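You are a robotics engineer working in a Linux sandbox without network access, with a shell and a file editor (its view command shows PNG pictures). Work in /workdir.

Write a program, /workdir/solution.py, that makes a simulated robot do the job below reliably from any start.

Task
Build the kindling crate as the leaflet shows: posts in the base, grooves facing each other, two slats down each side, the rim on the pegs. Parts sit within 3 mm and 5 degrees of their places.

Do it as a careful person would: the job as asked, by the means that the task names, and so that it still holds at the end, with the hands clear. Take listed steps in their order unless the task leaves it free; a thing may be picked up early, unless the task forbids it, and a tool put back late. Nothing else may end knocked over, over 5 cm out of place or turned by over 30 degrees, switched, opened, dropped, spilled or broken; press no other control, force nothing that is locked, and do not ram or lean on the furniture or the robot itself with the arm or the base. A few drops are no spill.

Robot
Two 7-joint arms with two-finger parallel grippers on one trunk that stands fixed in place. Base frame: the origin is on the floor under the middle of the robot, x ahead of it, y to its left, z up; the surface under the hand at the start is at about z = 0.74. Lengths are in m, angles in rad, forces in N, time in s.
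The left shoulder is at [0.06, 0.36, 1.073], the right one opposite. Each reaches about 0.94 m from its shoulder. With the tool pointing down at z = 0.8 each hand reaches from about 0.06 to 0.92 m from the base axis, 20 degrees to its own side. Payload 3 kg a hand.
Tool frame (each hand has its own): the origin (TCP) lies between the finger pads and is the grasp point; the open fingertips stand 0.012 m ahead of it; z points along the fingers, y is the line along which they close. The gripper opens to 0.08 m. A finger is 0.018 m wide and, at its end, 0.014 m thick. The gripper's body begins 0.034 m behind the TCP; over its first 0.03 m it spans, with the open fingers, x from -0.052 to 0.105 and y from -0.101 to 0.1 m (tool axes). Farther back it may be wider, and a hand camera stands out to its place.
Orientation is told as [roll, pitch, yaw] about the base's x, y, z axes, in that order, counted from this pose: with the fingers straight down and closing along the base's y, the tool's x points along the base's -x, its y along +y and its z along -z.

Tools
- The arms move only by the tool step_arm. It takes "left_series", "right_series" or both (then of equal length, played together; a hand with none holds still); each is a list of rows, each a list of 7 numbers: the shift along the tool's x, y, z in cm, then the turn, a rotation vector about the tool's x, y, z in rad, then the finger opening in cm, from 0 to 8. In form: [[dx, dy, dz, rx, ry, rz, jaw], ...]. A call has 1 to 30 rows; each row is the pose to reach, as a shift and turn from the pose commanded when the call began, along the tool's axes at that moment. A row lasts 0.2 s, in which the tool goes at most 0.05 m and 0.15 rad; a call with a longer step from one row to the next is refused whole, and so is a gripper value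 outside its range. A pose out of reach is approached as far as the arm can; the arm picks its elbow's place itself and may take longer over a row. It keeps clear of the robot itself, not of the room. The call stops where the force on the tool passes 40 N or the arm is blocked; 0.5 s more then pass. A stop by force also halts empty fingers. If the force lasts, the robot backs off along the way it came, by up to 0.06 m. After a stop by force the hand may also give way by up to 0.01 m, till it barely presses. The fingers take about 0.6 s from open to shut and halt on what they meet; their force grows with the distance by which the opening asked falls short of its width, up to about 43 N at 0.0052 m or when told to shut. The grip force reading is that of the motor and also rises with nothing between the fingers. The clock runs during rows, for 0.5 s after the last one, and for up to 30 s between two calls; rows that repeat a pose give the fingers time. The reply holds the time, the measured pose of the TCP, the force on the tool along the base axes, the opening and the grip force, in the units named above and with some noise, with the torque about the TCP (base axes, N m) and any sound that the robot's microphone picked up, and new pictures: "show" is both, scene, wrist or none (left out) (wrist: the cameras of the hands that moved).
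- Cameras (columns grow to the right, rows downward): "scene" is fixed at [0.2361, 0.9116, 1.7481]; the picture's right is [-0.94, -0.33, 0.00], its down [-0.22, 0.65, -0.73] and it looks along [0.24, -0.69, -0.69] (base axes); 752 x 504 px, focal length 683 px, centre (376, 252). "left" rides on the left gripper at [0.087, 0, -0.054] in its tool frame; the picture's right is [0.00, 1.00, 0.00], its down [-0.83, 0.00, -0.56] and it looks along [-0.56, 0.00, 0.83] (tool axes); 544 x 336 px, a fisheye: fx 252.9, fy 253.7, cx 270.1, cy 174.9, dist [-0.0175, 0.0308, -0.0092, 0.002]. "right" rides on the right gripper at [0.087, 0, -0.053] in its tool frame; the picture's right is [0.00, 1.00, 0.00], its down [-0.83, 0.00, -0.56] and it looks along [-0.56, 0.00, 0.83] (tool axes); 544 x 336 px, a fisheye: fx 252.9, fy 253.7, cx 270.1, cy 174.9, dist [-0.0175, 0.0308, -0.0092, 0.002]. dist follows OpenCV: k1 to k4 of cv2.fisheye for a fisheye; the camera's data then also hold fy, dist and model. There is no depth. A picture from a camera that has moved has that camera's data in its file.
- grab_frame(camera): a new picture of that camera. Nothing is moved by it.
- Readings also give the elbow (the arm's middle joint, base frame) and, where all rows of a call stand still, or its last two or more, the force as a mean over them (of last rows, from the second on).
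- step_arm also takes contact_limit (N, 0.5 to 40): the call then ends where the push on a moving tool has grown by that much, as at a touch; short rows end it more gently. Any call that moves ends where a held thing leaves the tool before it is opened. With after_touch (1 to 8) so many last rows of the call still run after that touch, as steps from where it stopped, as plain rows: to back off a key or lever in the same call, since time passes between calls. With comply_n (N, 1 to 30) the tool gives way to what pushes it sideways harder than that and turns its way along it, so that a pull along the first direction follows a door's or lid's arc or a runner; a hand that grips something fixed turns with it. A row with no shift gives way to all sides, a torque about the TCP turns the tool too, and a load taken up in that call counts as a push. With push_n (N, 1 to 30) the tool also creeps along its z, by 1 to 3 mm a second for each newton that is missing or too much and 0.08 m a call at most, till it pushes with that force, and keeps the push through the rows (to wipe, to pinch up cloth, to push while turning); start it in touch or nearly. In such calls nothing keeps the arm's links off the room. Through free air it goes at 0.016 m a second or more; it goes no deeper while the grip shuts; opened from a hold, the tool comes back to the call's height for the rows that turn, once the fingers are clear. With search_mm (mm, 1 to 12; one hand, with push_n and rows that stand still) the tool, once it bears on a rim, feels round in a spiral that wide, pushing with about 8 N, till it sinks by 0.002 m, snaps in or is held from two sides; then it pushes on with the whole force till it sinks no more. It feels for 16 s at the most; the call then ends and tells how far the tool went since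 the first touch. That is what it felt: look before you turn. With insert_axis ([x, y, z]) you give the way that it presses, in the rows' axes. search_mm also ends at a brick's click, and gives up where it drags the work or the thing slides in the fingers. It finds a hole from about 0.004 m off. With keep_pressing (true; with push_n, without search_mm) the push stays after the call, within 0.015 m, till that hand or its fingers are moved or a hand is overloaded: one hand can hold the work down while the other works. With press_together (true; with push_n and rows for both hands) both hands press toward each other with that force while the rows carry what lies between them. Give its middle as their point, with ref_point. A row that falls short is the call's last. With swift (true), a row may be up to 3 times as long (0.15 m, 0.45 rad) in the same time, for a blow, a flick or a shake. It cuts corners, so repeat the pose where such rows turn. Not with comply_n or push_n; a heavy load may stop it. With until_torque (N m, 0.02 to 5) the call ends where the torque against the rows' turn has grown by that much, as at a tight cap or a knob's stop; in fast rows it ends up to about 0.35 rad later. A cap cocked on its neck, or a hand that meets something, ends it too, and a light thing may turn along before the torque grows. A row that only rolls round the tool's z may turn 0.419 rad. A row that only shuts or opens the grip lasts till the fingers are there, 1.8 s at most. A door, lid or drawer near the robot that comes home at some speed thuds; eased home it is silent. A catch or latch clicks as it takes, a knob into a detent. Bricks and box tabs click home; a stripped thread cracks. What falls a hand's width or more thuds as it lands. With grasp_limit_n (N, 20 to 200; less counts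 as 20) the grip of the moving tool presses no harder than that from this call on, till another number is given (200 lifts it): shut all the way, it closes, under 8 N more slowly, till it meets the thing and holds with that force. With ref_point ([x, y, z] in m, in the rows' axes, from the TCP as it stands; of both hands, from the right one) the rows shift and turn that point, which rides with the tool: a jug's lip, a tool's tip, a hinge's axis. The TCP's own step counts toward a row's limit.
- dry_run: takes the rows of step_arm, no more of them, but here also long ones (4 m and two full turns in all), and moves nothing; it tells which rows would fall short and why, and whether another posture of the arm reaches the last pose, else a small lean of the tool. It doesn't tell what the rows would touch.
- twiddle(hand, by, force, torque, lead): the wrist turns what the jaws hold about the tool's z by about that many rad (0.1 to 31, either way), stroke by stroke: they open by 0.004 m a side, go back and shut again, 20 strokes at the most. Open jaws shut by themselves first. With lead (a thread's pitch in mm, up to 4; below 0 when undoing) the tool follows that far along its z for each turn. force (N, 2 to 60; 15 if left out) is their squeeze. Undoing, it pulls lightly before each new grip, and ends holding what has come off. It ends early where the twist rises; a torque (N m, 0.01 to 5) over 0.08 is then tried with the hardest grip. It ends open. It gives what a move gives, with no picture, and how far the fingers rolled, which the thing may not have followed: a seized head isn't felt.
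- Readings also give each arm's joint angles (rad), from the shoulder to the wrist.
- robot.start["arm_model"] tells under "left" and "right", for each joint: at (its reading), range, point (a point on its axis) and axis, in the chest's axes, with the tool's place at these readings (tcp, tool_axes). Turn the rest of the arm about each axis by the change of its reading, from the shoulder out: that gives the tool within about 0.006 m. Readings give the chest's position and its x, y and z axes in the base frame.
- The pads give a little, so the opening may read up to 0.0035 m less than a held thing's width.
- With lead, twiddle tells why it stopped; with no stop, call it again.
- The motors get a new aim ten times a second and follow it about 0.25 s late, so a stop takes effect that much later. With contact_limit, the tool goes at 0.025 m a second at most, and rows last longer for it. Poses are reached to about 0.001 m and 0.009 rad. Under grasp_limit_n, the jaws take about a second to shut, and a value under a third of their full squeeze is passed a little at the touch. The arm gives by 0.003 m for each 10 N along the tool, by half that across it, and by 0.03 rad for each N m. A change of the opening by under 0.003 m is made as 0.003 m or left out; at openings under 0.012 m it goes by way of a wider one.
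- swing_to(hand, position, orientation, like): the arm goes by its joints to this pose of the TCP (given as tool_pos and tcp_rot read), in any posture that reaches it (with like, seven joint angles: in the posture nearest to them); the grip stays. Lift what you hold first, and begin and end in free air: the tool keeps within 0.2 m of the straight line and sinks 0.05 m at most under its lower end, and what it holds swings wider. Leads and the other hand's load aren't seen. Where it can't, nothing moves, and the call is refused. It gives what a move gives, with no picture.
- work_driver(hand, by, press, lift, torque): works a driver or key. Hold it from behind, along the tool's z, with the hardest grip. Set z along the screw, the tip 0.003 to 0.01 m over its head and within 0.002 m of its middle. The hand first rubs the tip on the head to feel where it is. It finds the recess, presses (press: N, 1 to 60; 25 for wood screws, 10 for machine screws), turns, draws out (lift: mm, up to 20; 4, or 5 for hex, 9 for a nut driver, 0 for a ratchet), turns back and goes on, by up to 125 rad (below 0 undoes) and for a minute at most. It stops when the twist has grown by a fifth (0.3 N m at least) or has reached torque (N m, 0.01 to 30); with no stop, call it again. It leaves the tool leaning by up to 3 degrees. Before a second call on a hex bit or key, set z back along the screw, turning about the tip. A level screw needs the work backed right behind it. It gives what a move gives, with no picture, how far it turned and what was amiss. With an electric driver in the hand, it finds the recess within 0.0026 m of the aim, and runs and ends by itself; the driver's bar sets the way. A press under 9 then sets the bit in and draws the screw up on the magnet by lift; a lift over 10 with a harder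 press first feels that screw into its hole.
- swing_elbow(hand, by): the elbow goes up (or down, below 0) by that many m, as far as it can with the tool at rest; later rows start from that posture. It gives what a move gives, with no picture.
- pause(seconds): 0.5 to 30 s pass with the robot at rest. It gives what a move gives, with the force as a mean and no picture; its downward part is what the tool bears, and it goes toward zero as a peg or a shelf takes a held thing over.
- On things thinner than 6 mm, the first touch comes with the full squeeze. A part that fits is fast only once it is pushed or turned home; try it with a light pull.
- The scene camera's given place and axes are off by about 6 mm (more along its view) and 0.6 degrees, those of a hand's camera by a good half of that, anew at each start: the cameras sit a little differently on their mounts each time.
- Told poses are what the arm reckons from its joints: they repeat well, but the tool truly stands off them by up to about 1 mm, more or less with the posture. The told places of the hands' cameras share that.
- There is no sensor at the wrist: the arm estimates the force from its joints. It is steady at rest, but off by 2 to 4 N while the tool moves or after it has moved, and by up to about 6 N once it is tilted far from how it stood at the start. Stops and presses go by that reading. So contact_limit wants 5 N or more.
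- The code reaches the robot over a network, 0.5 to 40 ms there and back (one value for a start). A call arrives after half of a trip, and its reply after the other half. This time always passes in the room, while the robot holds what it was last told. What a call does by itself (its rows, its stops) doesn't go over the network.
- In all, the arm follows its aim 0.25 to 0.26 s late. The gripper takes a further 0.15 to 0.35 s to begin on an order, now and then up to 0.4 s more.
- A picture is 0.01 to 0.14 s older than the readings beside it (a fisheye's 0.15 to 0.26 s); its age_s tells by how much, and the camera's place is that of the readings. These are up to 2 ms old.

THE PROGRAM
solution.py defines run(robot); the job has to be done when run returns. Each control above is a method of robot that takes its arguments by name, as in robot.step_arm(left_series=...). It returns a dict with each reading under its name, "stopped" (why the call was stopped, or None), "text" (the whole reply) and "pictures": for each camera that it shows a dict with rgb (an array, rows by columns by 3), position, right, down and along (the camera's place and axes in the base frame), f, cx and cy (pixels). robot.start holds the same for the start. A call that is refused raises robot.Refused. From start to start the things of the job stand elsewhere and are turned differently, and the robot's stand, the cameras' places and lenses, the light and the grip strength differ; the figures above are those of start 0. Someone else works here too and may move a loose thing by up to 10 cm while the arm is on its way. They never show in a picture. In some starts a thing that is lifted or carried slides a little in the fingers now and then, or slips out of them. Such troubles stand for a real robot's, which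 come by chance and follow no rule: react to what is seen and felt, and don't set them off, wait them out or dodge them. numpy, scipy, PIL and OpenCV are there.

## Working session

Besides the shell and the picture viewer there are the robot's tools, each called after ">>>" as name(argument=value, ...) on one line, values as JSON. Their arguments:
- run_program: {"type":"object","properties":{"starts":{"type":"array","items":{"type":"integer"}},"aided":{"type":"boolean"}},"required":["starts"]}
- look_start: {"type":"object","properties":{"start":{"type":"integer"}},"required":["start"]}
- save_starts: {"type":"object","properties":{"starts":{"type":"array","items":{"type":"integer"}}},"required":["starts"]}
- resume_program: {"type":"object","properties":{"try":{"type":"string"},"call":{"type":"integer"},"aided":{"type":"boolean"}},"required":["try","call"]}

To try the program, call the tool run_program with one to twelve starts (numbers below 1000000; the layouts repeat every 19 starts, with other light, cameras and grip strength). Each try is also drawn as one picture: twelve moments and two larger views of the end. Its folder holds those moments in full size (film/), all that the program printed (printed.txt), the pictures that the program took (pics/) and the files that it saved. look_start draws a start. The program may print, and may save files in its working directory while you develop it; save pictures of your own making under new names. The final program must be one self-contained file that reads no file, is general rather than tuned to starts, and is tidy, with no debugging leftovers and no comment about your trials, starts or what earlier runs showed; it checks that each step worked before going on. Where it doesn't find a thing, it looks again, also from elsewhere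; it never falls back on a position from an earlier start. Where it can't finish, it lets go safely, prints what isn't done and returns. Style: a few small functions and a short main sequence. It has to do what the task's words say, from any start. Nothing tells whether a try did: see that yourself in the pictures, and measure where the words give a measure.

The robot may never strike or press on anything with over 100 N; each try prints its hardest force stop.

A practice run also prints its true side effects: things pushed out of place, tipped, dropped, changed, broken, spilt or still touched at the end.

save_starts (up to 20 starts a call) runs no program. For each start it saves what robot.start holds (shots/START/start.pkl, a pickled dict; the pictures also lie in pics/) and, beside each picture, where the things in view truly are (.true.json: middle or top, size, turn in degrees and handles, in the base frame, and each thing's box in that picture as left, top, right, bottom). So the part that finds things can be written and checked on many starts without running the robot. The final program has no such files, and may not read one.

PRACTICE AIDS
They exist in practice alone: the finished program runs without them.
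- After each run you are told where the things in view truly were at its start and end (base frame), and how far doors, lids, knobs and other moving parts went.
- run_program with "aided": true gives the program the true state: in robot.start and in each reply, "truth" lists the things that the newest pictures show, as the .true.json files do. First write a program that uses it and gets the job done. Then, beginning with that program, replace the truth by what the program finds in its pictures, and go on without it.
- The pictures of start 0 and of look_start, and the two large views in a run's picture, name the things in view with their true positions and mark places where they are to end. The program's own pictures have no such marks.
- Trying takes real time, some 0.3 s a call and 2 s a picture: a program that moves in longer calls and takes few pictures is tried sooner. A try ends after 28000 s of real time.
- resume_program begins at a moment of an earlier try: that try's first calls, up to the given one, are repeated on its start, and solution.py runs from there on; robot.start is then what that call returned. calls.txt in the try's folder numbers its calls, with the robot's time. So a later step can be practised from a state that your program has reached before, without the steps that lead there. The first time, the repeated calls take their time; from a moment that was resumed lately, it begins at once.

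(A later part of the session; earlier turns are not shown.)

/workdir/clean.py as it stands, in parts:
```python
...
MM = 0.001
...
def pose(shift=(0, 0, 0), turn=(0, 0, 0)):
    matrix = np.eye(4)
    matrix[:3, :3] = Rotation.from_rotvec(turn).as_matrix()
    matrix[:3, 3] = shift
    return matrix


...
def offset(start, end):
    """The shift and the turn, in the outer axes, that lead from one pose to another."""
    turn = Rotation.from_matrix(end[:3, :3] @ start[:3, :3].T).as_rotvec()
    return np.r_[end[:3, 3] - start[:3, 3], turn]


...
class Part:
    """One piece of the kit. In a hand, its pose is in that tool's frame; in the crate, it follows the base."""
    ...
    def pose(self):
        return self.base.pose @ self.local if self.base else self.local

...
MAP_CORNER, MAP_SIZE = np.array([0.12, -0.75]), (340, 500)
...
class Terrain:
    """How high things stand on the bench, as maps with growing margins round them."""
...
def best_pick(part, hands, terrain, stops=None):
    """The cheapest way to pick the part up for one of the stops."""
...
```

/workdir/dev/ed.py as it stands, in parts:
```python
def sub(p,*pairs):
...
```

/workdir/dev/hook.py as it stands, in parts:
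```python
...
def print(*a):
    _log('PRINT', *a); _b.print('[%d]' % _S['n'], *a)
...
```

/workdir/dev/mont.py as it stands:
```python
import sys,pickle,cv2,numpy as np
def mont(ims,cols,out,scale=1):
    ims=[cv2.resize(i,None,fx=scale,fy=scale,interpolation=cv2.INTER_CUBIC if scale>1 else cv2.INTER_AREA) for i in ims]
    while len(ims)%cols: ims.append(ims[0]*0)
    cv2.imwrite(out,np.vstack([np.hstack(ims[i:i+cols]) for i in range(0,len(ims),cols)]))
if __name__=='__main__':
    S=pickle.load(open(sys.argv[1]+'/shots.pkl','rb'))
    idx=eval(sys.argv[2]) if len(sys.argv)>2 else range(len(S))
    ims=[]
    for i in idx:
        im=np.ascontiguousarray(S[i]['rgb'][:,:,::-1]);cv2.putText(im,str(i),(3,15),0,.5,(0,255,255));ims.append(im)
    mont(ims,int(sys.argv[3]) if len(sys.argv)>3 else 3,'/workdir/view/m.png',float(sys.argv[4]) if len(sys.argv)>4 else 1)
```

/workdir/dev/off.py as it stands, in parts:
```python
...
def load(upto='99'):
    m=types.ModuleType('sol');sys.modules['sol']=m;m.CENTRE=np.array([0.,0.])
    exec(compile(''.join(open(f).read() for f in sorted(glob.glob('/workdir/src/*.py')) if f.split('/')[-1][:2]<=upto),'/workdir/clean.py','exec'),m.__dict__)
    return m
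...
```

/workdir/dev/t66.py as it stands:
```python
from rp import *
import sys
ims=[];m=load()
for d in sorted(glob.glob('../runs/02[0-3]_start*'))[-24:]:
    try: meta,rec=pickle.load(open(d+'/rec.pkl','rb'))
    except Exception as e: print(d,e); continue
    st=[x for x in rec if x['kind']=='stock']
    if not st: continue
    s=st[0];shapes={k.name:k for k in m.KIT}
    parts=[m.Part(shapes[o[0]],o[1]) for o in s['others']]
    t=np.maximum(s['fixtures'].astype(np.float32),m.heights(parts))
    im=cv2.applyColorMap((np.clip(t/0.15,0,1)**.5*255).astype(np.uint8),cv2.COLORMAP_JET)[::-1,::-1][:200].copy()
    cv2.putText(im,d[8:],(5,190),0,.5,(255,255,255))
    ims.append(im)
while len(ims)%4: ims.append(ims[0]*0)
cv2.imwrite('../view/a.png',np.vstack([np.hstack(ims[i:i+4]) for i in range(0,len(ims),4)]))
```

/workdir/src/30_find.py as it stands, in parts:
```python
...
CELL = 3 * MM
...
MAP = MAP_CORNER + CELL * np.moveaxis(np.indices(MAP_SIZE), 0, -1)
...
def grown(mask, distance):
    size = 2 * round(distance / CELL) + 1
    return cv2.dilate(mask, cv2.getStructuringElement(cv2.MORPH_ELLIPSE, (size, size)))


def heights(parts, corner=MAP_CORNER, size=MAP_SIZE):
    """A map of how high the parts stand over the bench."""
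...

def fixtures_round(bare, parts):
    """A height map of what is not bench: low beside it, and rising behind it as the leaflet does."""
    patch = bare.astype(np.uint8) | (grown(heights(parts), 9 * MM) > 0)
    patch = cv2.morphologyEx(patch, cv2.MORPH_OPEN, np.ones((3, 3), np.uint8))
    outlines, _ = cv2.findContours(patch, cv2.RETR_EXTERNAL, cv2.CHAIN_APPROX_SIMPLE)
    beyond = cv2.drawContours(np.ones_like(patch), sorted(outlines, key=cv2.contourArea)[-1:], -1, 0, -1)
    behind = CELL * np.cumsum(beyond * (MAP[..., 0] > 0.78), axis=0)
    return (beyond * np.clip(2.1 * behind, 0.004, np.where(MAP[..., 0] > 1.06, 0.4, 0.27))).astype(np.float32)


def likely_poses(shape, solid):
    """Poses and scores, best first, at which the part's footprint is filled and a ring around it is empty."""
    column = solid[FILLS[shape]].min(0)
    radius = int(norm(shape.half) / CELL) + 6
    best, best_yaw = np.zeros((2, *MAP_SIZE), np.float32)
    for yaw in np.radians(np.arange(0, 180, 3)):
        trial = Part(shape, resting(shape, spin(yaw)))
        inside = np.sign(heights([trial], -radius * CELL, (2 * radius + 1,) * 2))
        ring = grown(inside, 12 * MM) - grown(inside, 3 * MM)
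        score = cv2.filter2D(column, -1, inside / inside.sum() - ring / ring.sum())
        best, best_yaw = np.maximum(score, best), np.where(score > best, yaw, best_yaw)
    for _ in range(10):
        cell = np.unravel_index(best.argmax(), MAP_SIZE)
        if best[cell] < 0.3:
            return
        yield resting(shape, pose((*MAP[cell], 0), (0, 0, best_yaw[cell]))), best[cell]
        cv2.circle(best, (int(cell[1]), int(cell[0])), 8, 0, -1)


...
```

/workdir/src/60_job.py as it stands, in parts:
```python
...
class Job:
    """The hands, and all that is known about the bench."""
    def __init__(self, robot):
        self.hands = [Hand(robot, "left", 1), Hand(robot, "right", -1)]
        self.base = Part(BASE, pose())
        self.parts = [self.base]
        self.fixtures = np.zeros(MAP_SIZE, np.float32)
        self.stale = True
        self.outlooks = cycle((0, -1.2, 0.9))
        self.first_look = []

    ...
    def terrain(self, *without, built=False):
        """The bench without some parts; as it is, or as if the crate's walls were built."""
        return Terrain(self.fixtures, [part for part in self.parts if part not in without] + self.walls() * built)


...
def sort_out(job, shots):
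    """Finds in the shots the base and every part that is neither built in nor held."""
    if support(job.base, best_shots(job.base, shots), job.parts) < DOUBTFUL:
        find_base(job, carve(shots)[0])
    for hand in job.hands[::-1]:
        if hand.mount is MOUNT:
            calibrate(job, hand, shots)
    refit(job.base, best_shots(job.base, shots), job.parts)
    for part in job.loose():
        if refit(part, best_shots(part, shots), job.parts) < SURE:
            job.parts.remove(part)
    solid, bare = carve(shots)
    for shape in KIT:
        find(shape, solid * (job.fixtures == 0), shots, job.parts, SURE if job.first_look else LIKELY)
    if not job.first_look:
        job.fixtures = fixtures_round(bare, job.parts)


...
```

View /workdir/view/a.png

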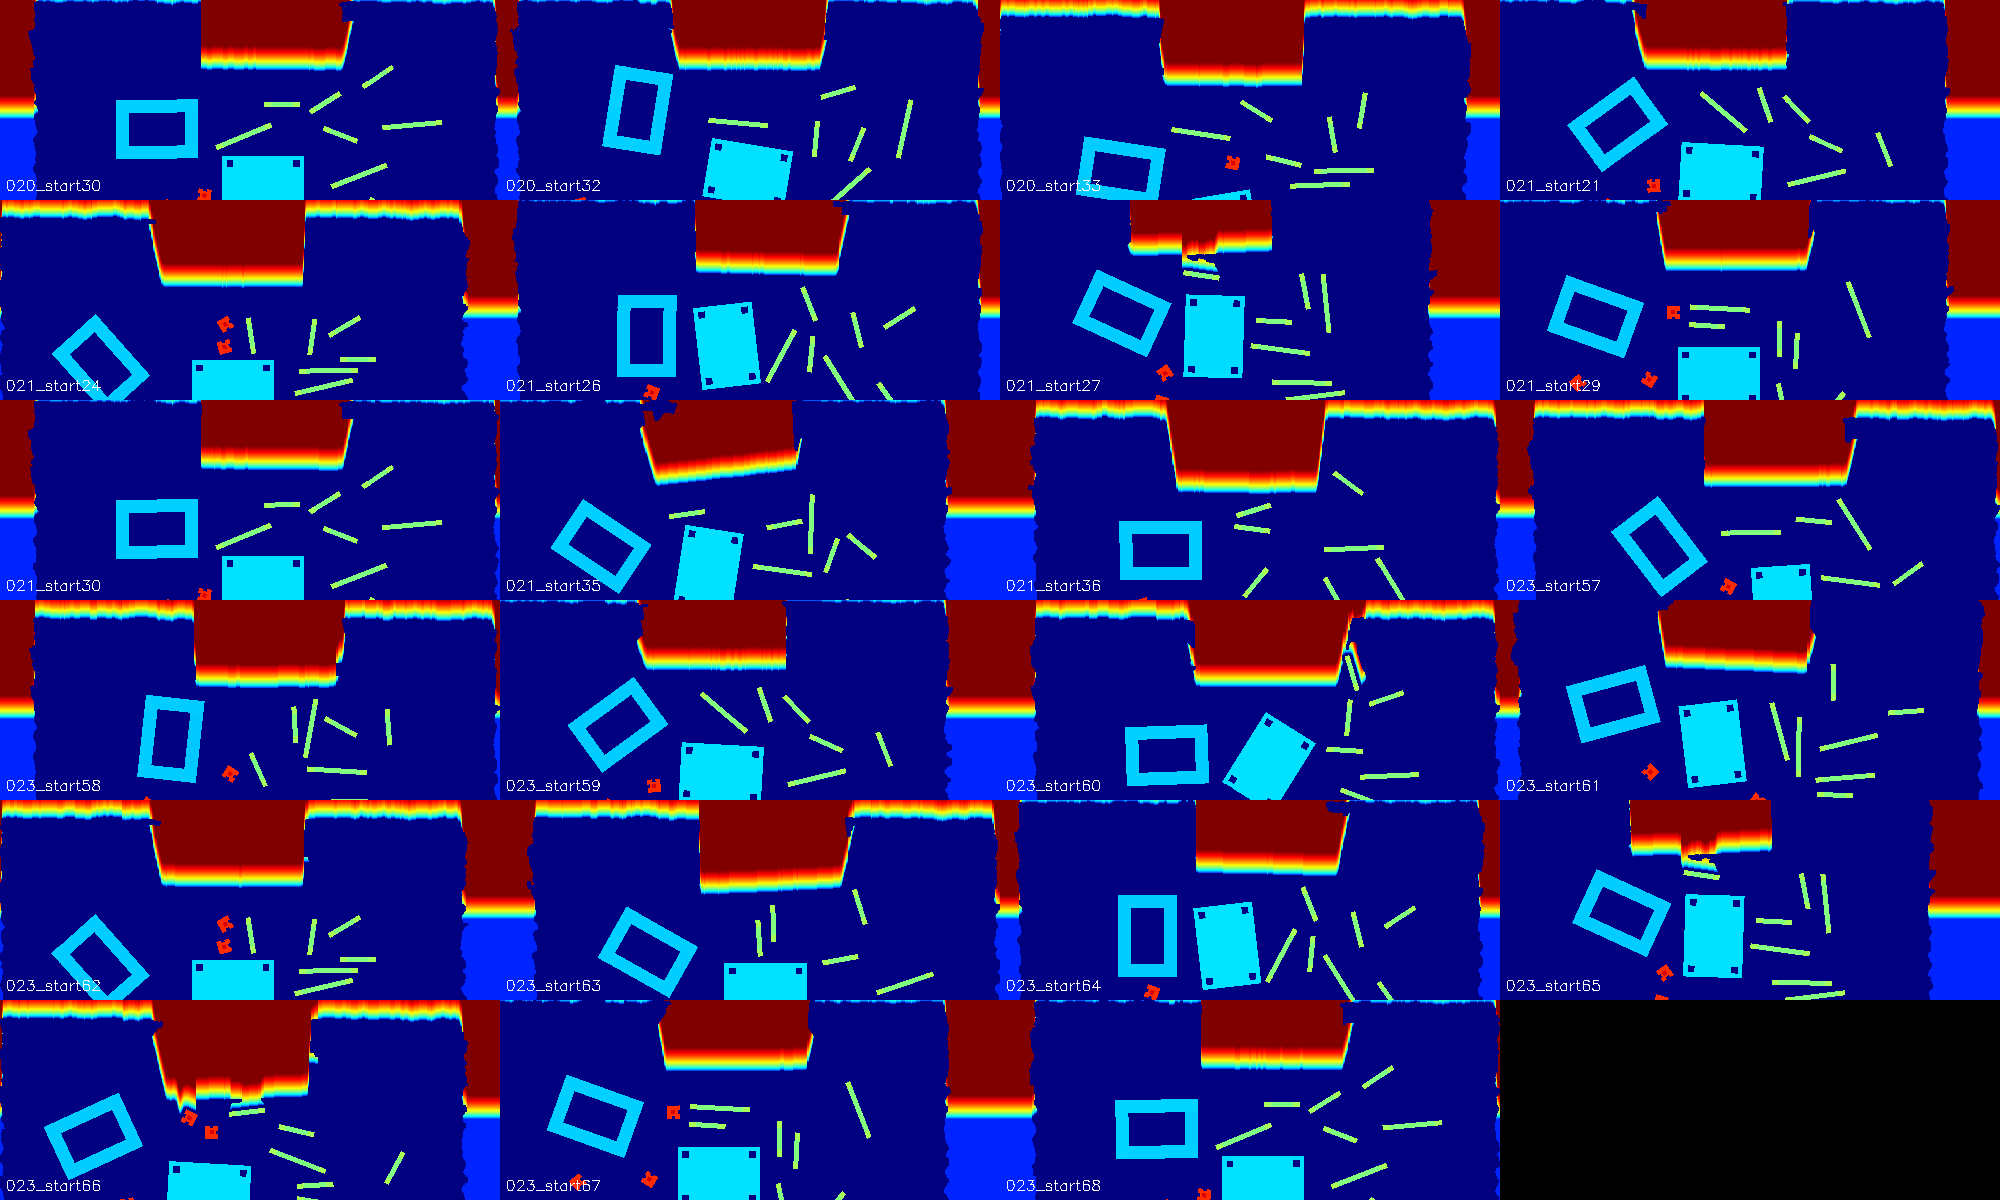

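```bash
cd /workdir/dev; cat ed.py; python - <<'E'
from ed import sub
sub('../src/30_find.py',('def fixtures_round','def likely_poses'),'''def fixtures_round(bare, parts):
    """A height map of what is not bench: low beside it, and rising behind it as the leaflet does.

    A narrow patch near a part is only bench that the part hides.
    """
    patch = bare.astype(np.uint8) | (grown(heights(parts), 9 * MM) > 0)
    patch = cv2.morphologyEx(patch, cv2.MORPH_OPEN, np.ones((3, 3), np.uint8))
    outlines, _ = cv2.findContours(patch, cv2.RETR_EXTERNAL, cv2.CHAIN_APPROX_SIMPLE)
    beyond = cv2.drawContours(np.ones_like(patch), sorted(outlines, key=cv2.contourArea)[-1:], -1, 0, -1)
    bars = [cv2.line(np.zeros((21, 71), np.uint8), (0, 10 - slant), (70, 10 + slant), 1, 5) for slant in range(-7, 8)]
    wide = np.any([cv2.morphologyEx(beyond, cv2.MORPH_OPEN, bar | bar[::-1, ::-1]) for bar in bars], axis=0)
    beyond *= wide | (grown(heights(parts), 0.09) == 0)
    behind = CELL * np.cumsum(beyond * (MAP[..., 0] > 0.78), axis=0)
    return (beyond * np.clip(2.1 * behind, 0.004, np.where(MAP[..., 0] > 1.06, 0.4, 0.27))).astype(np.float32)


''')
E
grep -n "def likely_poses" -B4 -A2 ../src/30_find.py; cat ev.py | head -60; cat ../src/35_stray.py
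```

```text
def sub(p,*pairs):
    p='/workdir/'+p;s=open(p).read()
    for a,b in zip(pairs[::2],pairs[1::2]):
        if isinstance(a,tuple):
            i=s.index(a[0]);j=s.index(a[1],i) if a[1] else len(s);s=s[:i]+b+s[j:]
        else:
            assert a in s,(p,a);s=s.replace(a,b)
    open(p,'w').write(s)
47-    behind = CELL * np.cumsum(beyond * (MAP[..., 0] > 0.78), axis=0)
48-    return (beyond * np.clip(2.1 * behind, 0.004, np.where(MAP[..., 0] > 1.06, 0.4, 0.27))).astype(np.float32)
49-
50-
51:def likely_poses(shape, solid):
52-    """Poses and scores, best first, at which the part's footprint is filled and a ring around it is empty."""
53-    column = solid[FILLS[shape]].min(0)
"""Mock runs with injected events: python ev.py kind start..."""
import sys; sys.path.insert(0,'/workdir/dev')
from mock import *
def free_pose(r,p,turn,rng,around=None,rad=.1):
    m=r.m;T=m.Terrain(np.zeros(m.MAP_SIZE,np.float32),[q for q in r.parts if q is not p]);c=p.pose[:2,3] if around is None else around
    for k in range(3000):
        xy=c+rng.uniform(-1,1,2)*rad*(1+k/500);w=m.resting(p.shape,m.pose((*xy,0),(0,0,rng.uniform(0,6.3)))@turn)
        P=m.carry(m.raised(w,.001),p.shape.points);P[:,2]=.741
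        if .3<xy[0]<.78 and abs(xy[1])<.5 and T.headroom(P,9).min()>0: return w
def fallen(shape):
    def prep(r):
        m=r.m;s=getattr(m,shape);p=[q for q in r.parts if q.shape is s][0]
        p.pose=free_pose(r,p,m.RESTS[s][-1]@(m.QUARTERS[r.rng.integers(4)] if s is m.POST else m.pose()),r.rng)
    return dict(prep=prep)
def drop(n):
    def ev(r,h):
        m=r.m
        if r.grips==n and r.held[h] and r.tool[h][2,3]>.88:
            p=r.held[h][0];r.held[h]=None;r.jaw[h]=0
            p.pose=free_pose(r,p,m.RESTS[p.shape][-1],r.rng);m.print('EVENT drop',p.shape.name);return True
    return dict(event=ev)
def shove(n):
    def ev(r,h):
        m=r.m
        if r.grips==n and r.held[h] and not hasattr(r,'done'):
            r.done=1;b=[p for p in r.parts if p.shape is m.BASE][0];inn=[p for p in r.parts if p is not r.held[h][0] and (abs(m.carry(inv(b.pose),p.pose[:3,3])[:2])<(.11,.075)).all()]
            T=m.Terrain(np.zeros(m.MAP_SIZE,np.float32),[q for q in r.parts if q not in inn])
            for k in range(999):
                a=r.rng.uniform(0,6.3);d=m.pose(np.r_[np.cos(a),np.sin(a),0]*.1*(1-k/1000))
                if (d@b.pose)[0,3]<.68 and T.headroom(m.carry(m.raised(d@b.pose,.001),b.shape.points),9).min()>0: break
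            for p in inn: p.pose=d@p.pose
            m.print('EVENT shove',d[:3,3])
    return dict(event=ev)
if __name__=='__main__':
    for st in sys.argv[2:]: go(int(st),tag='_'+''.join(c for c in sys.argv[1] if c.isalnum()),**eval(sys.argv[1]))
# ---------------------------------------------------------------- finding parts that fell

# The ways in which a part comes to rest.
RESTS = {RIM: [pose()], LONG: [pose(), roll(90)], SHORT: [pose(), roll(90)], POST: [pose(), pitch(90)]}


def news(shot, earlier):
    """The shot, with all counted as blue that has not changed since an earlier one from the same place."""
    shot, patch = copy(shot), np.ones((5, 5))
    for old in earlier:
        if near(old.camera, shot.camera, 3 * MM, 0.015):
            now, before = (np.log(cv2.blur(some.layers[..., :3], (3, 3)) + 0.04) for some in (shot, old))
            now -= np.median(now - before)
            change = np.maximum(now - cv2.dilate(before, patch), cv2.erode(before, patch) - now).max(2)
            shot.warmth = np.where(cv2.dilate(change, patch) > 0.2, shot.warmth, -1)
    return shot


def clues(shot, known, bench):
    """What the known parts do not account for: a map that favours stray wood, and one of stray edges.

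    An edge is a complex number whose angle is twice that of its normal.
    """
    on_bench = np.zeros(shot.warmth.shape, np.uint8)
    on_bench[shot.locate(carry(inv(shot.camera), np.insert(MAP[bench], 2, BENCH_Z, axis=1)))[1]] = 1
    wood = cv2.dilate(on_bench, np.ones((5, 5))) * (shot.warmth > BLUE)
    solids = [carry(shot.pose_of(part), box_skin(box, 0.04)) for part in known for box in part.shape.boxes]
    stray = cv2.dilate(wood * (shot.warmth > WOOD) * ~shot.cover(solids, 2), np.ones((3, 3)))
    to_wood = cv2.distanceTransform(np.uint8(shot.warmth < BLUE), cv2.DIST_L2, 3)
    down, right = np.gradient(np.log(gaussian_filter(shot.layers[..., :3].mean(2), 0.7) + 0.04))
    edges = cv2.dilate(wood, np.ones((5, 5))) * (right + 1j * down) ** 2 / (right ** 2 + down ** 2 + 0.05 ** 2)
    seen = np.concatenate([seen_edges(part, shot, shot.camera, known, detail)[0]
                           for part, detail in product(known, (OUTLINES, CORNERS))])
    edges[shot.cover(carry(shot.camera, seen)[:, None], 2)] = 0
    return 0.3 * stray - 0.15 * np.clip(to_wood - 1.5, 0, 12), edges


def likeness(shape, poses, shot, area, edges):
    """How well a part at each of the poses accounts for a shot's clues: weighted sums, and their weights."""
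    to_camera = np.float32(inv(shot.camera) @ poses)
    own, tangents, sides = (np.float32(some[shape.sample]) for some in (shape.points, shape.tangents, shape.normals))
    points, ahead = (carry_each(to_camera, some).reshape(-1, 3) for some in (own, own + MM * tangents))
    toward = np.inner(inv(to_camera)[:, :3, 3], sides) > dots(sides, own[:, None])
    pixels, cells, shown = shot.locate(points)
    along = (shot.project(ahead) - pixels) @ (1, 1j) + 1e-6
    scores = area[cells] - (toward[..., 0] | toward[..., 1]).ravel() * (edges[cells] * along.conj() / along).real
    weights = shown.reshape(len(poses), -1) / norm(to_camera[:, :3, 3:], axis=1) ** 2
    return np.array([dots(weights, scores.reshape(weights.shape)), weights.sum(1)])


def breed(shape, poses, shots, maps):
    """The best few of the poses, no two on one spot, each improved by ever smaller random changes."""
    broods = poses[:, None]
    for blur, count, spread in ((3, 400, 5), (3, 200, 4), (2, 100, 3), (2, 60, 2), (1.2, 40, 1), (1.2, 8, 0)):
        batches, sums = np.array_split(broods.reshape(-1, 4, 4), 30), 0
        for shot, (area, edges) in zip(shots, maps):
            ridges = blur * (gaussian_filter(edges, blur) - gaussian_filter(edges, 3 * blur))
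            sums += np.hstack([likeness(shape, batch, shot, area, ridges) for batch in batches])
        scores = (sums[0] / (sums[1] + 300)).reshape(len(broods), -1)
        poses = broods[np.arange(len(broods)), scores.argmax(1)][np.argsort(-scores.max(1))]
        poses = poses[np.sort(np.unique(poses[:, :3, 3] // 0.015, axis=0, return_index=True)[1])[:count]]
        spread = spread * MM * np.repeat([1, 1.5 / norm(shape.half)], 3)
        broods = np.stack([jittered(poses, spread * share) for share in np.linspace(0, 1.5, 30)], 1)
        broods[:, 1:4] = broods[:, 1:4] @ (QUARTERS[1:] if shape is POST else pose())
    return poses


def scattered(shape, spots, terrain):
    """Random poses at which the part rests on the bench or on other things, over these spots."""
    poses = np.repeat(RESTS[shape], 20000, axis=0)
    poses[:, :2, 3] = RANDOM.choice(spots, len(poses))
    poses = jittered(poses, [MM, MM, 0, 0, 0, 9])
    poses[::3] = jittered(poses[::3], [0, 0, 0, 0.3, 0.3, 0])
    poses[:, 2, 3] -= terrain.headroom(carry_each(poses, shape.points[::5]), 0).min(1)
    return poses


def intrudes(part, others):
    """Whether the part would have to reach into the bench or into another part."""
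    points = carry(part.pose, part.shape.points - 2.5 * MM * part.shape.normals.sum(1))
    inside = [other.shape.holds(carry(inv(other.pose), points), 0) for other in others if not other.held]
    return np.any([*inside, points[:, 2] < BENCH_Z], axis=0).mean() > 0.03


def stray_poses(shape, shots, known, fixtures):
    """The likeliest poses of a part that may lie anyhow."""
    bench = (grown(fixtures, 12 * MM) == 0) & (MAP[..., 0] < 0.93)
    solid = carve(shots)[0]
    wood = np.uint8(bench & (np.maximum(solid[:2].min(0), solid[2:4].min(0)) > 0.7))
    poses = scattered(shape, MAP[grown(wood, shape.half[1]) > 0 if wood.any() else bench], Terrain(fixtures, known))
    return breed(shape, poses, shots, [clues(shot, known, bench) for shot in shots])


def best_stray(shape, poses, shots, known):
    """The part at the one of these poses that the shots bear out best, and its support."""
    trials = {part: refit(part, best_shots(part, shots), known) * (not intrudes(part, known))
              for part in (Part(shape, start, ASKEW) for start in poses)}
    part = max(trials, key=trials.get)
    if near(part.pose, settled(shape, part.pose), 1.5 * MM, 0.04):
        part.play = ON_BENCH
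    return part, trials[part]

Traceback (most recent call last):
  File "<stdin>", line 2, in <module>
  File "/workdir/dev/ed.py", line 2, in sub
    p='/workdir/'+p;s=open(p).read()
                      ~~~~^^^
FileNotFoundError: [Errno 2] No such file or directory: '/workdir/../src/30_find.py'
```

```bash
cd /workdir/dev; export OMP_NUM_THREADS=1; python - <<'E'
from ed import sub
sub('src/30_find.py',('def fixtures_round','def likely_poses'),'''def fixtures_round(bare, parts):
    """A height map of what is not bench: low beside it, and rising behind it as the leaflet does.

    Whatever is much narrower than the leaflet is only a part, or bench hidden by one.
    """
    patch = bare.astype(np.uint8) | (grown(heights(parts), 9 * MM) > 0)
    patch = cv2.morphologyEx(patch, cv2.MORPH_OPEN, np.ones((3, 3), np.uint8))
    outlines, _ = cv2.findContours(patch, cv2.RETR_EXTERNAL, cv2.CHAIN_APPROX_SIMPLE)
    beyond = cv2.drawContours(np.ones_like(patch), sorted(outlines, key=cv2.contourArea)[-1:], -1, 0, -1)
    bars = [cv2.line(np.zeros((21, 71), np.uint8), (0, 10 - slant), (70, 10 + slant), 1, 5) for slant in range(-7, 8)]
    wide = np.any([cv2.morphologyEx(beyond, cv2.MORPH_OPEN, bar) for bar in bars], axis=0)
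    beyond *= wide | (abs(MAP[..., 1]) > 0.63)
    behind = CELL * np.cumsum(beyond * (MAP[..., 0] > 0.78), axis=0)
    return (beyond * np.clip(2.1 * behind, 0.004, np.where(MAP[..., 0] > 1.06, 0.4, 0.27))).astype(np.float32)


''')
E
sed -i 's/t=np.maximum(s\[.fixtures.\].astype(np.float32),/t=np.maximum(m.fixtures_round(s["fixtures"]==0,parts),/' t66.py; time python t66.py; sed -n 1,200p mock.py
```

```text
../runs/022_start29 [Errno 2] No such file or directory: '../runs/022_start29/rec.pkl'
"""Kinematic mock with a box renderer: checks program logic only."""
import sys,os,types,pickle,numpy as np,cv2
sys.path.insert(0,'/workdir/dev')
from lay import truth
from off import true_parts
from numpy.linalg import inv,norm
from scipy.spatial.transform import Rotation as Rot
class Refused(Exception): pass
class Mock:
    Refused=Refused
    def __init__(s,m,st,event=None):
        s.m=m;d=pickle.load(open(f'/workdir/shots/{st}/start.pkl','rb'));s.parts=true_parts(m,truth(st));s.t=0;s.rng=np.random.default_rng(st);s.event=event;s.warned=set()
        s.tool={h:m.pose(d[h+'_tool_pos'])@m.DOWN for h in('left','right')};s.jaw={h:.08 for h in s.tool};s.held={h:None for h in s.tool}
        s.cam={h:{k:v for k,v in d['pictures'][h].items() if k!='rgb'} for h in s.tool};s.rays={};s.n=0;s.grips=0
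        s.mount={h:m.MOUNT@m.pose(s.rng.normal(0,.002,3),s.rng.normal(0,.004,3)) for h in s.tool}
        for h,c in s.cam.items():
            v,u=np.indices((336,544));x=(u-c['cx'])/c['f'];y=(v-c['cy'])/c['fy'];r=np.hypot(x,y)+1e-9;a=np.linspace(0,1.6,999)
            t=np.interp(r,a*np.polyval(np.r_[c['dist'][::-1],1],a*a),a);s.rays[h]=np.dstack([x/r*np.sin(t),y/r*np.sin(t),np.cos(t)]).reshape(-1,3).astype(np.float32)
        s.start=dict(s.reply(),pictures={h:s.pic(h) for h in s.tool});s.start['chest position']=d['chest position']
        s.hands={h:m.Hand(s,h,k) for h,k in(('left',1),('right',-1))}
    def pic(s,h):
        m=s.m;C=s.tool[h]@s.mount[h];R=s.rays[h]@C[:3,:3].T.astype(np.float32);e=C[:3,3]
        z=np.where(R[:,2]<-.01,(.74-e[2])/np.minimum(R[:,2],-.01),9);P=e+R*z[:,None]
        im=np.where(((abs(P[:,0]-.61)<.4)&(abs(P[:,1])<.7)&(z<9))[:,None],np.float32([60,110,180]),np.float32([140,130,125]))
        for i,p in enumerate(s.parts):
            c=p.pose[:3,3]-e;rad=norm(p.shape.half);k=np.nonzero(R@(c/norm(c))>(np.sqrt(1-(rad/norm(c))**2) if norm(c)>rad else -1))[0]
            r=(R[k]@p.pose[:3,:3]+1e-9).T;o=m.carry(inv(p.pose),e)
            for b in p.shape.boxes:
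                lo=(b[:3]-o)[:,None]/r;hi=(b[3:]-o)[:,None]/r;a=np.minimum(lo,hi);en=a.max(0);ok=(en<np.maximum(lo,hi).min(0))&(en>0)&(en<z[k])
                z[k[ok]]=en[ok];hz=e[2]+en[ok]*R[k[ok],2]
                im[k[ok]]=(np.array([.6,.78,1])[a[:,ok].argmax(0)]*(.6+.04*(i%3) if p.shape is m.POST else .82+.07*(i%3))*(.8+np.clip(hz-.74,0,.13)*2))[:,None]*[225,190,150]
        im=im.reshape(336,544,3);im[-14:]=200;im=cv2.GaussianBlur(im,(0,0),.8).astype(np.uint8);T=s.tool[h]@m.MOUNT
        s.n+=1;cv2.imwrite('pics/%03d_%s.png'%(max(s.n-2,0),h),im[...,::-1])
        return dict(s.cam[h],rgb=im,position=T[:3,3],right=T[:3,0],down=T[:3,1],along=T[:3,2])
    def reply(s,stopped=None):
        o=dict(t=s.t,stopped=stopped,text='')
        for h,T in s.tool.items():
            o.update({h+'_tool_pos':T[:3,3].round(4).tolist(),h+'_tcp_rot':Rot.from_matrix((T@s.m.DOWN)[:3,:3]).as_euler('xyz').tolist(),h+'_gripper_width':s.jaw[h],h+'_gripper_force':0,h+'_ft_force':[0,0,0],h+'_joint angles':[0]*7})
        return o
    def warn(s,*a):
        if (s.grips,a[:2]) not in s.warned: s.warned.add((s.grips,a[:2]));s.m.print('MOCK',*a)
    def grab_frame(s,camera): return dict(stopped=None,text='taken',pictures={camera:s.pic(camera)})
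    def pause(s,seconds): return s.reply()
    def inside(s,P,p,shrink=0):
        q=s.m.carry(inv(p.pose),P)[:,None];return ((q>p.shape.boxes[:,:3]+shrink)&(q<p.shape.boxes[:,3:]-shrink)).all(2).any(1)
    def step_arm(s,left_series=None,right_series=None,**kw):
        m=s.m;h='left' if left_series else 'right';rows=left_series or right_series;T0=s.tool[h];assert 1<=len(rows)<=30
        for r in rows:
            T=T0@m.pose(np.array(r[:3])/100,r[3:6]);s.t+=.2
            if not m.near(T,s.tool[h],.05,.15) or not 0<=r[6]<=8: raise Refused(str(m.offset(T,s.tool[h])))
            if not .22<norm(s.hands[h].wrists(T[None])[0]-s.hands[h].shoulder)<.717: s.warn('reach',h,T[:3,3]);break
            s.tool[h]=T;j=r[6]/100
            if s.held[h] and j>s.jaw[h]:
                p=s.held[h][0];s.held[h]=None
                if p.shape is m.SHORT and abs(p.pose[2,3]-.783)<.002: p.pose=m.at_height(p.pose,.78)
            if not s.held[h]:
                y=np.linspace(-.5,.5,161)*s.jaw[h];s.jaw[h]=j
                for p in s.parts if j==0 else ():
                    k=sum(s.inside(m.carry(T,np.c_[y*0+x,y,y*0+z]),p) for x in(-.0085,.0085) for z in(.005,.0115))>0
                    if k.any():
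                        L=inv(T)@p.pose;ax=abs(L[1,:3]).argmax();n=L[:3,ax]*np.sign(L[1,ax]);w=np.ptp(y[k])
                        L=m.pose(turn=np.cross(n,(0,1,0))/np.sinc(np.arccos(min(n[1],1))/np.pi))@m.pose((0,-(y[k].max()+y[k].min())/2,0))@L
                        if p.shape in(m.LONG,m.SHORT) and ax==1: w=.012;L[1,3]=0
                        s.held[h]=[p,L];s.jaw[h]=w;s.grips+=1
            if s.held[h]: s.held[h][0].pose=T@s.held[h][1]
            skin=m.carry(T,m.hand_skin(round(s.jaw[h],3)));load=s.held[h] and s.held[h][0]
            for p in s.parts:
                if p is not load and norm(p.pose[:3,3]-T[:3,3])<.3:
                    if s.inside(skin,p,.0003).any(): s.warn('hand hits',p.shape.name,T[:3,3])
                    if load and s.inside(m.carry(load.pose,load.shape.points),p,.0025).any(): s.warn('load hits',p.shape.name,T[:3,3])
            if skin[:,2].min()<.74: s.warn('hand hits','bench')
            O=s.tool['left' if h=='right' else 'right']
            if norm(O[:3,3]-T[:3,3])<.3 and norm(skin[::3,None]-m.carry(O,m.hand_skin(.08))[::3],axis=2).min()<.03: s.warn('hands','close')
            if s.event and s.event(s,h): return s.reply('lost')
        return s.reply()
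    def score(s):
        m=s.m;b=[p for p in s.parts if p.shape is m.BASE][0]
        return sum(any(p.shape is sl.shape and any(m.near(w,b.pose@sl.place,.003,.087) for w in m.twins(p.shape,p.pose)) for p in s.parts) for c in m.COURSES for sl in c)
def go(st,event=None,prep=None,tag=''):
    d=f'/workdir/runs/mock{st}{tag}';os.system(f'rm -rf {d};mkdir -p {d}/pics');os.chdir(d)
    m=types.ModuleType('sol');sys.modules['sol']=m;exec(compile(open(os.environ.get('SOL','/workdir/solution.py')).read(),'/workdir/solution.py','exec'),m.__dict__)
    r=Mock(m,st,event)
    if prep: prep(r)
    m.run(r);print('== start',st,tag,'score',r.score(),flush=True)
if __name__=='__main__':
    for st in sys.argv[1:]: go(int(st))
real	0m2.340s
user	0m2.212s
sys	0m0.110s
```

View /workdir/view/a.png

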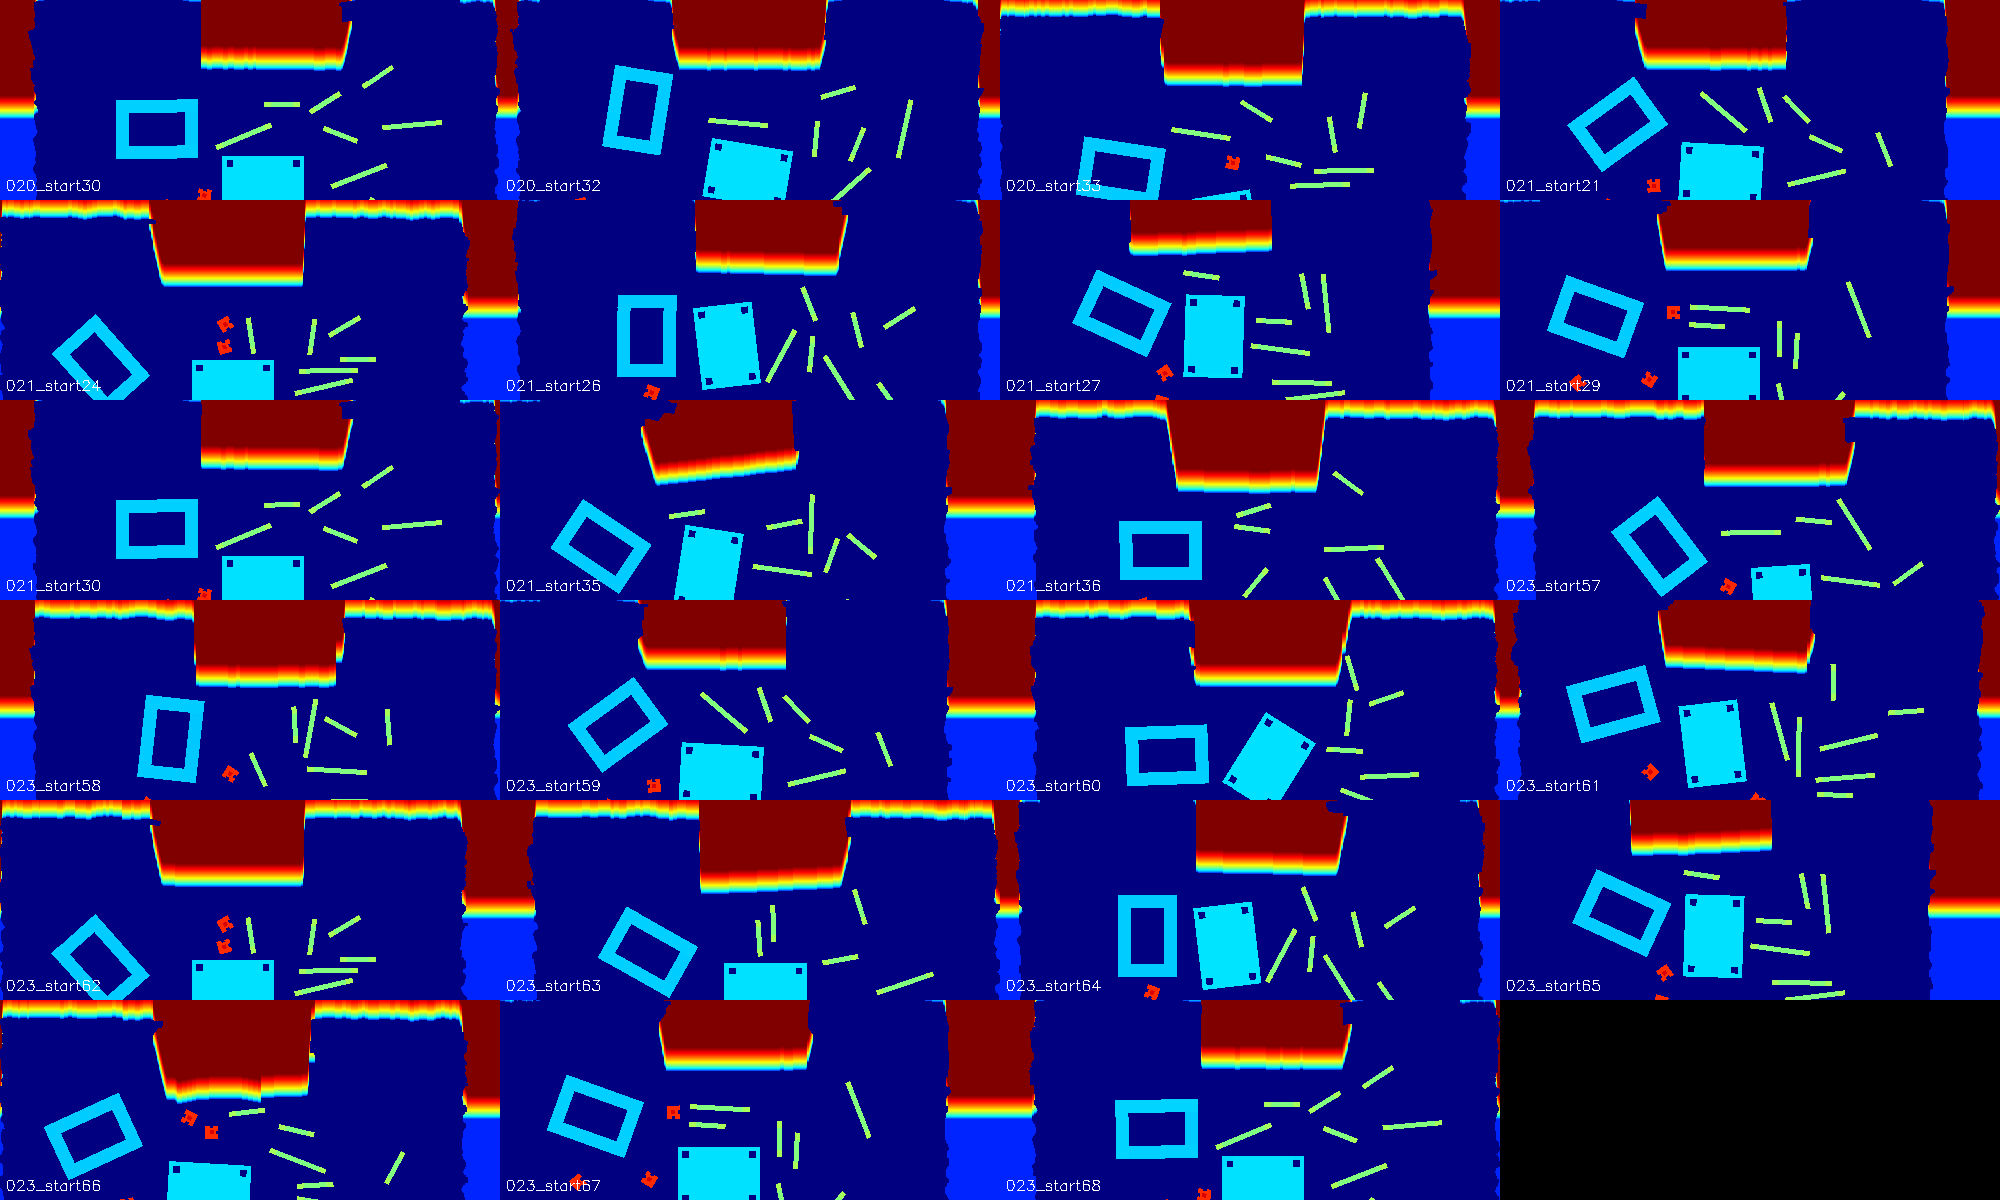

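```bash
cd /workdir/dev; export OMP_NUM_THREADS=1; python - <<'E'
from ed import sub
sub('src/60_job.py','''    if not job.first_look:
        job.fixtures = fixtures_round(bare, job.parts)
''','''    job.bare |= bare
    job.fixtures = fixtures_round(job.bare, job.parts)
''','''        self.fixtures = np.zeros(MAP_SIZE, np.float32)
''','''        self.bare, self.fixtures = np.zeros(MAP_SIZE, bool), np.zeros(MAP_SIZE, np.float32)
''')
E
cat > t67.py <<'E'
from rp import *
import sys
from numpy.linalg import inv
m=load()
class R:
    start=pickle.load(open('/workdir/shots/0/start.pkl','rb'))
shapes={k.name:k for k in m.KIT}
def job_of(d,k=0):
    meta,rec=pickle.load(open(d+'/rec.pkl','rb'))
    s=[x for x in rec if x['kind']=='stock'][k]
    j=m.Job(R);j.parts=[m.Part(shapes[o[0]],o[1]) for o in s['others']];j.base=j.parts[0]
    j.fixtures=m.fixtures_round(s['fixtures']==0,j.parts)
    return j
if __name__=='__main__':
  for n in ('023_start65','023_start66'):
    for k in (0,-1):
        j=job_of('../runs/'+n,k)
        p=max([p for p in j.parts if p.shape is m.SHORT],key=lambda p:p.pose[0,3])
        for T in (j.terrain(p),m.Terrain(j.fixtures,[j.base]),m.Terrain(j.fixtures*0,[j.base])):
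            b=m.best_pick(p,j.hands,T);print(n,k,b.cost,b.hand.name,m.offset(m.pose(),b.tool@m.DOWN)*[1000,1000,1000,57,57,57])
E
python t67.py
```

```text
023_start65 0 inf left [  4.    -0.     7.    -0.   -29.85   0.  ]
023_start65 0 inf left [  4.    -0.     7.    -0.   -29.85   0.  ]
023_start65 0 inf left [  4.    -0.     7.    -0.   -29.85   0.  ]
023_start65 -1 inf left [  4.    -0.     7.    -0.   -29.85  -0.  ]
023_start65 -1 14.334976823715468 left [ 44.     3.81  16.87  21.9   49.27 166.32]
023_start65 -1 14.334976823715468 left [ 44.     3.81  16.87  21.9   49.27 166.32]
023_start66 0 10.86 right [  4.    -2.18   7.65 -32.83  -0.     0.  ]
023_start66 0 9.7165 left [ 37.1    2.16  17.66   0.    28.01 176.87]
023_start66 0 5.487179668152517 left [ 16.    -0.     7.    46.35  -0.   172.97]
023_start66 -1 inf left [  4.     0.     7.     0.   -29.85   0.  ]
023_start66 -1 inf left [  4.     0.     7.     0.   -29.85   0.  ]
023_start66 -1 5.483389873089098 right [  0.     9.5   -0.   -88.54 -15.61  15.61]
```

```bash
cd /workdir; grep -n "STRAY\|stock#\|PRINT\|PICK" runs/023_start66/log.txt | head -20; sed -n 150,156p runs/023_start66/calls.txt | cut -c1-150; grep -A16 "STRAY" runs/023_start66/log.txt | head -22; cat dev/e6.py
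```

```text
16:[43 90s]     stock#20 mounts [-0.6  0.9  0.7 -3.3 -4.7  3.2] [ 3.4 -0.2 -2.7 -0.2 -3.7 -1.2]
17:[43 90s] PICK post (0.5242 0.3655 0.8028 | -0.0 0.0 -81.7) left cost 4.1 grasp (-0.0000 -0.0000 0.0330 | 0.0 -0.0 0.0) [0.66, 0.298, -0.173]
39:[74 155s] PICK post (0.7413 0.1133 0.8020 | 0.0 0.0 -89.2) left cost 4.1 grasp (-0.0000 0.0000 0.0330 | 0.0 -0.0 0.0) [0.796, 0.314, -0.023]
47:[86 174s] PRINT Trying again: stopped in row 4 (left hand): the held thing left the tool; the commanded pose is now the measured one.
54:[148 320s]   STRAY#77 short slat (0.7810 -0.0223 0.7456 | 88.3 0.1 97.9) sup 0.83 first (0.7811 -0.0223 0.7495 | 100.0 4.9 96.5)
55:[148 320s] PRINT Found a short slat that had fallen.
58:[160 361s]   STRAY#86 post (0.7919 0.0743 0.7576 | -90.2 0.3 -142.0) sup 0.84 first (0.7947 0.0754 0.7593 | 85.8 -7.6 41.7)
59:[160 361s] PRINT Found a post that had fallen.
73:[160 361s]     stock#87 mounts [-0.6  0.9  0.7 -3.3 -4.7  3.2] [ 3.4 -0.2 -2.7 -0.2 -3.7 -1.2]
74:[160 361s] PICK post (0.4956 0.4798 0.8030 | -0.0 -0.0 -95.5) left cost 4.1 grasp (0.0000 0.0000 0.0330 | 0.0 -0.0 0.0) [0.75, 0.867, -0.335]
96:[190 424s] PICK post (0.7829 0.1821 0.8026 | -0.0 0.0 65.6) left cost 4.3 grasp (-0.0000 0.0000 0.0330 | 0.0 -0.0 -90.0) [-0.159, 0.29, 0.267]
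118:[220 480s] PICK post (0.7919 0.0743 0.7576 | -90.2 0.3 -142.0) left cost 19.4 grasp (0.0051 -0.0141 0.0000 | 110.0 -90.0 0.0) [0.836, 0.611, -0.222]
128:[239 524s] PRINT Trying again: stopped in row 9 (left hand): the held thing left the tool; the commanded pose is now the measured one.
133:[287 648s]   STRAY#143 post (0.4510 0.3533 0.7579 | -90.0 0.3 -76.2) sup 0.85 first (0.4521 0.3527 0.7670 | 43.4 78.7 55.8)
134:[287 648s] PRINT Found a post that had fallen.
146:[287 648s]     stock#144 mounts [-0.6  0.9  0.7 -3.3 -4.7  3.2] [ 3.4 -0.2 -2.7 -0.2 -3.7 -1.2]
147:[287 648s] PICK post (0.4510 0.3533 0.7579 | -90.0 0.3 -76.2) left cost 5.6 grasp (-0.0000 -0.0000 0.0285 | -0.0 -45.0 90.0) [-0.513, -0.569, 0.963]
169:[328 738s] PICK long slat (0.3073 -0.0312 0.7620 | 0.0 0.0 73.2) left cost 4.6 grasp (0.0090 -0.0000 0.0120 | 0.0 20.0 180.0) [-1.234, 0.991, 1.642]
191:[359 806s] PICK short slat (0.6346 -0.4357 0.7621 | 0.0 0.0 151.6) right cost 5.4 grasp (-0.0160 -0.0000 0.0120 | 0.0 -0.0 -0.0) [-0.681, -0.478, 0.073]
211:[389 871s] PICK long slat (0.6561 -0.1454 0.7617 | -0.0 0.0 68.8) right cost 5.4 grasp (-0.0260 0.0000 0.0180 | 0.0 20.0 -0.0) [0.424, 0.663, 0.363]
150 339.0 s step_arm
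151 340.7 s swing_to
152 346.1 s step_arm
153 348.8 s step_arm
154 348.8 s grab_frame
155 354.1 s step_arm
156 355.6 s step_arm
[148 320s]   STRAY#77 short slat (0.7810 -0.0223 0.7456 | 88.3 0.1 97.9) sup 0.83 first (0.7811 -0.0223 0.7495 | 100.0 4.9 96.5)
[148 320s] PRINT Found a short slat that had fallen.
[150 339s]   UNWIND right [0.016, -0.567, -0.546, 2.473, -0.304, 1.18, -0.52]
[151 341s]        [-0.579, -0.48, -0.017, 2.48, -0.012, 1.136, -0.778]
[160 361s]   STRAY#86 post (0.7919 0.0743 0.7576 | -90.2 0.3 -142.0) sup 0.84 first (0.7947 0.0754 0.7593 | 85.8 -7.6 41.7)
[160 361s] PRINT Found a post that had fallen.
[160 361s]     base (0.5584 0.1227 0.7488 | 0.0 -0.1 86.6) 
[160 361s]     rim (0.7283 0.4681 0.7479 | 0.1 -0.0 114.6) 
[160 361s]     post (0.7829 0.1821 0.8026 | -0.0 0.0 65.6) 
[160 361s]     post (0.4956 0.4798 0.8030 | -0.0 -0.0 -95.5) 
[160 361s]     long slat (0.6566 -0.1459 0.7619 | -0.0 -0.0 68.9) 
[160 361s]     long slat (0.3076 -0.0302 0.7621 | 0.0 0.0 73.1) 
[160 361s]     long slat (0.5281 -0.2315 0.7620 | 0.0 -0.0 80.8) 
[160 361s]     long slat (0.4749 -0.2104 0.7621 | 0.0 -0.0 91.6) 
[160 361s]     short slat (0.6351 -0.4360 0.7619 | -0.0 0.0 151.6) 
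[160 361s]     short slat (0.7467 -0.1427 0.7617 | -0.0 0.0 76.7) 
[160 361s]     short slat (0.5830 -0.1981 0.7620 | -0.0 -0.0 93.3) 
[160 361s]     short slat (0.7810 -0.0223 0.7456 | 88.3 0.1 97.9) 
[160 361s]     post (0.7919 0.0743 0.7576 | -90.2 0.3 -142.0) 
[160 361s]     stock#87 mounts [-0.6  0.9  0.7 -3.3 -4.7  3.2] [ 3.4 -0.2 -2.7 -0.2 -3.7 -1.2]
[160 361s] PICK post (0.4956 0.4798 0.8030 | -0.0 -0.0 -95.5) left cost 4.1 grasp (0.0000 0.0000 0.0330 | 0.0 -0.0 0.0) [0.75, 0.867, -0.335]
--


import warnings; warnings.simplefilter('ignore')
_pu = pick_up
def pick_up(job, pick):
    _pu(job, pick); h = pick.hand
    if 'rng' not in _S:
        rng = _S['rng'] = np.random.default_rng(int(h.robot.start['pictures']['scene']['position'][0] * 1e4) % 9973)
        a, b = rng.permutation(4)[:2]
        _S['plan'] = {max(a, 1): BASE, b: [LONG, SHORT, RIM][rng.integers(3)]}
    n = sum(bool(p.slot) for p in job.parts)
    if pick.part.shape is POST and n in _S['plan']:
        over, rng = _S['plan'].pop(n), _S['rng']
        t = min((p for p in job.parts if p.shape is over), key=lambda p: norm(p.pose[:2, 3] - (.45, .2 * h.side)))
        xy = t.pose[:2, 3] + rng.uniform(-1, 1, 2) * (.06 if over in (BASE, RIM) else .03)
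        view(job, h, pose((*xy, 0.85), (0, 0, rng.uniform(-1, 1))) @ pitch(18) @ DOWN)
        print('DROP over', over.name, h.tool[:3, 3])
        h.jaw = h.opening + 0.004
        a = rng.uniform(0, 6.3)
        try: h.move(pose((.05 * np.cos(a), .05 * np.sin(a), 0)) @ h.aim, .008)
        except Setback: pass
        h.set_jaw(0)
        raise Setback('forced drop')
```

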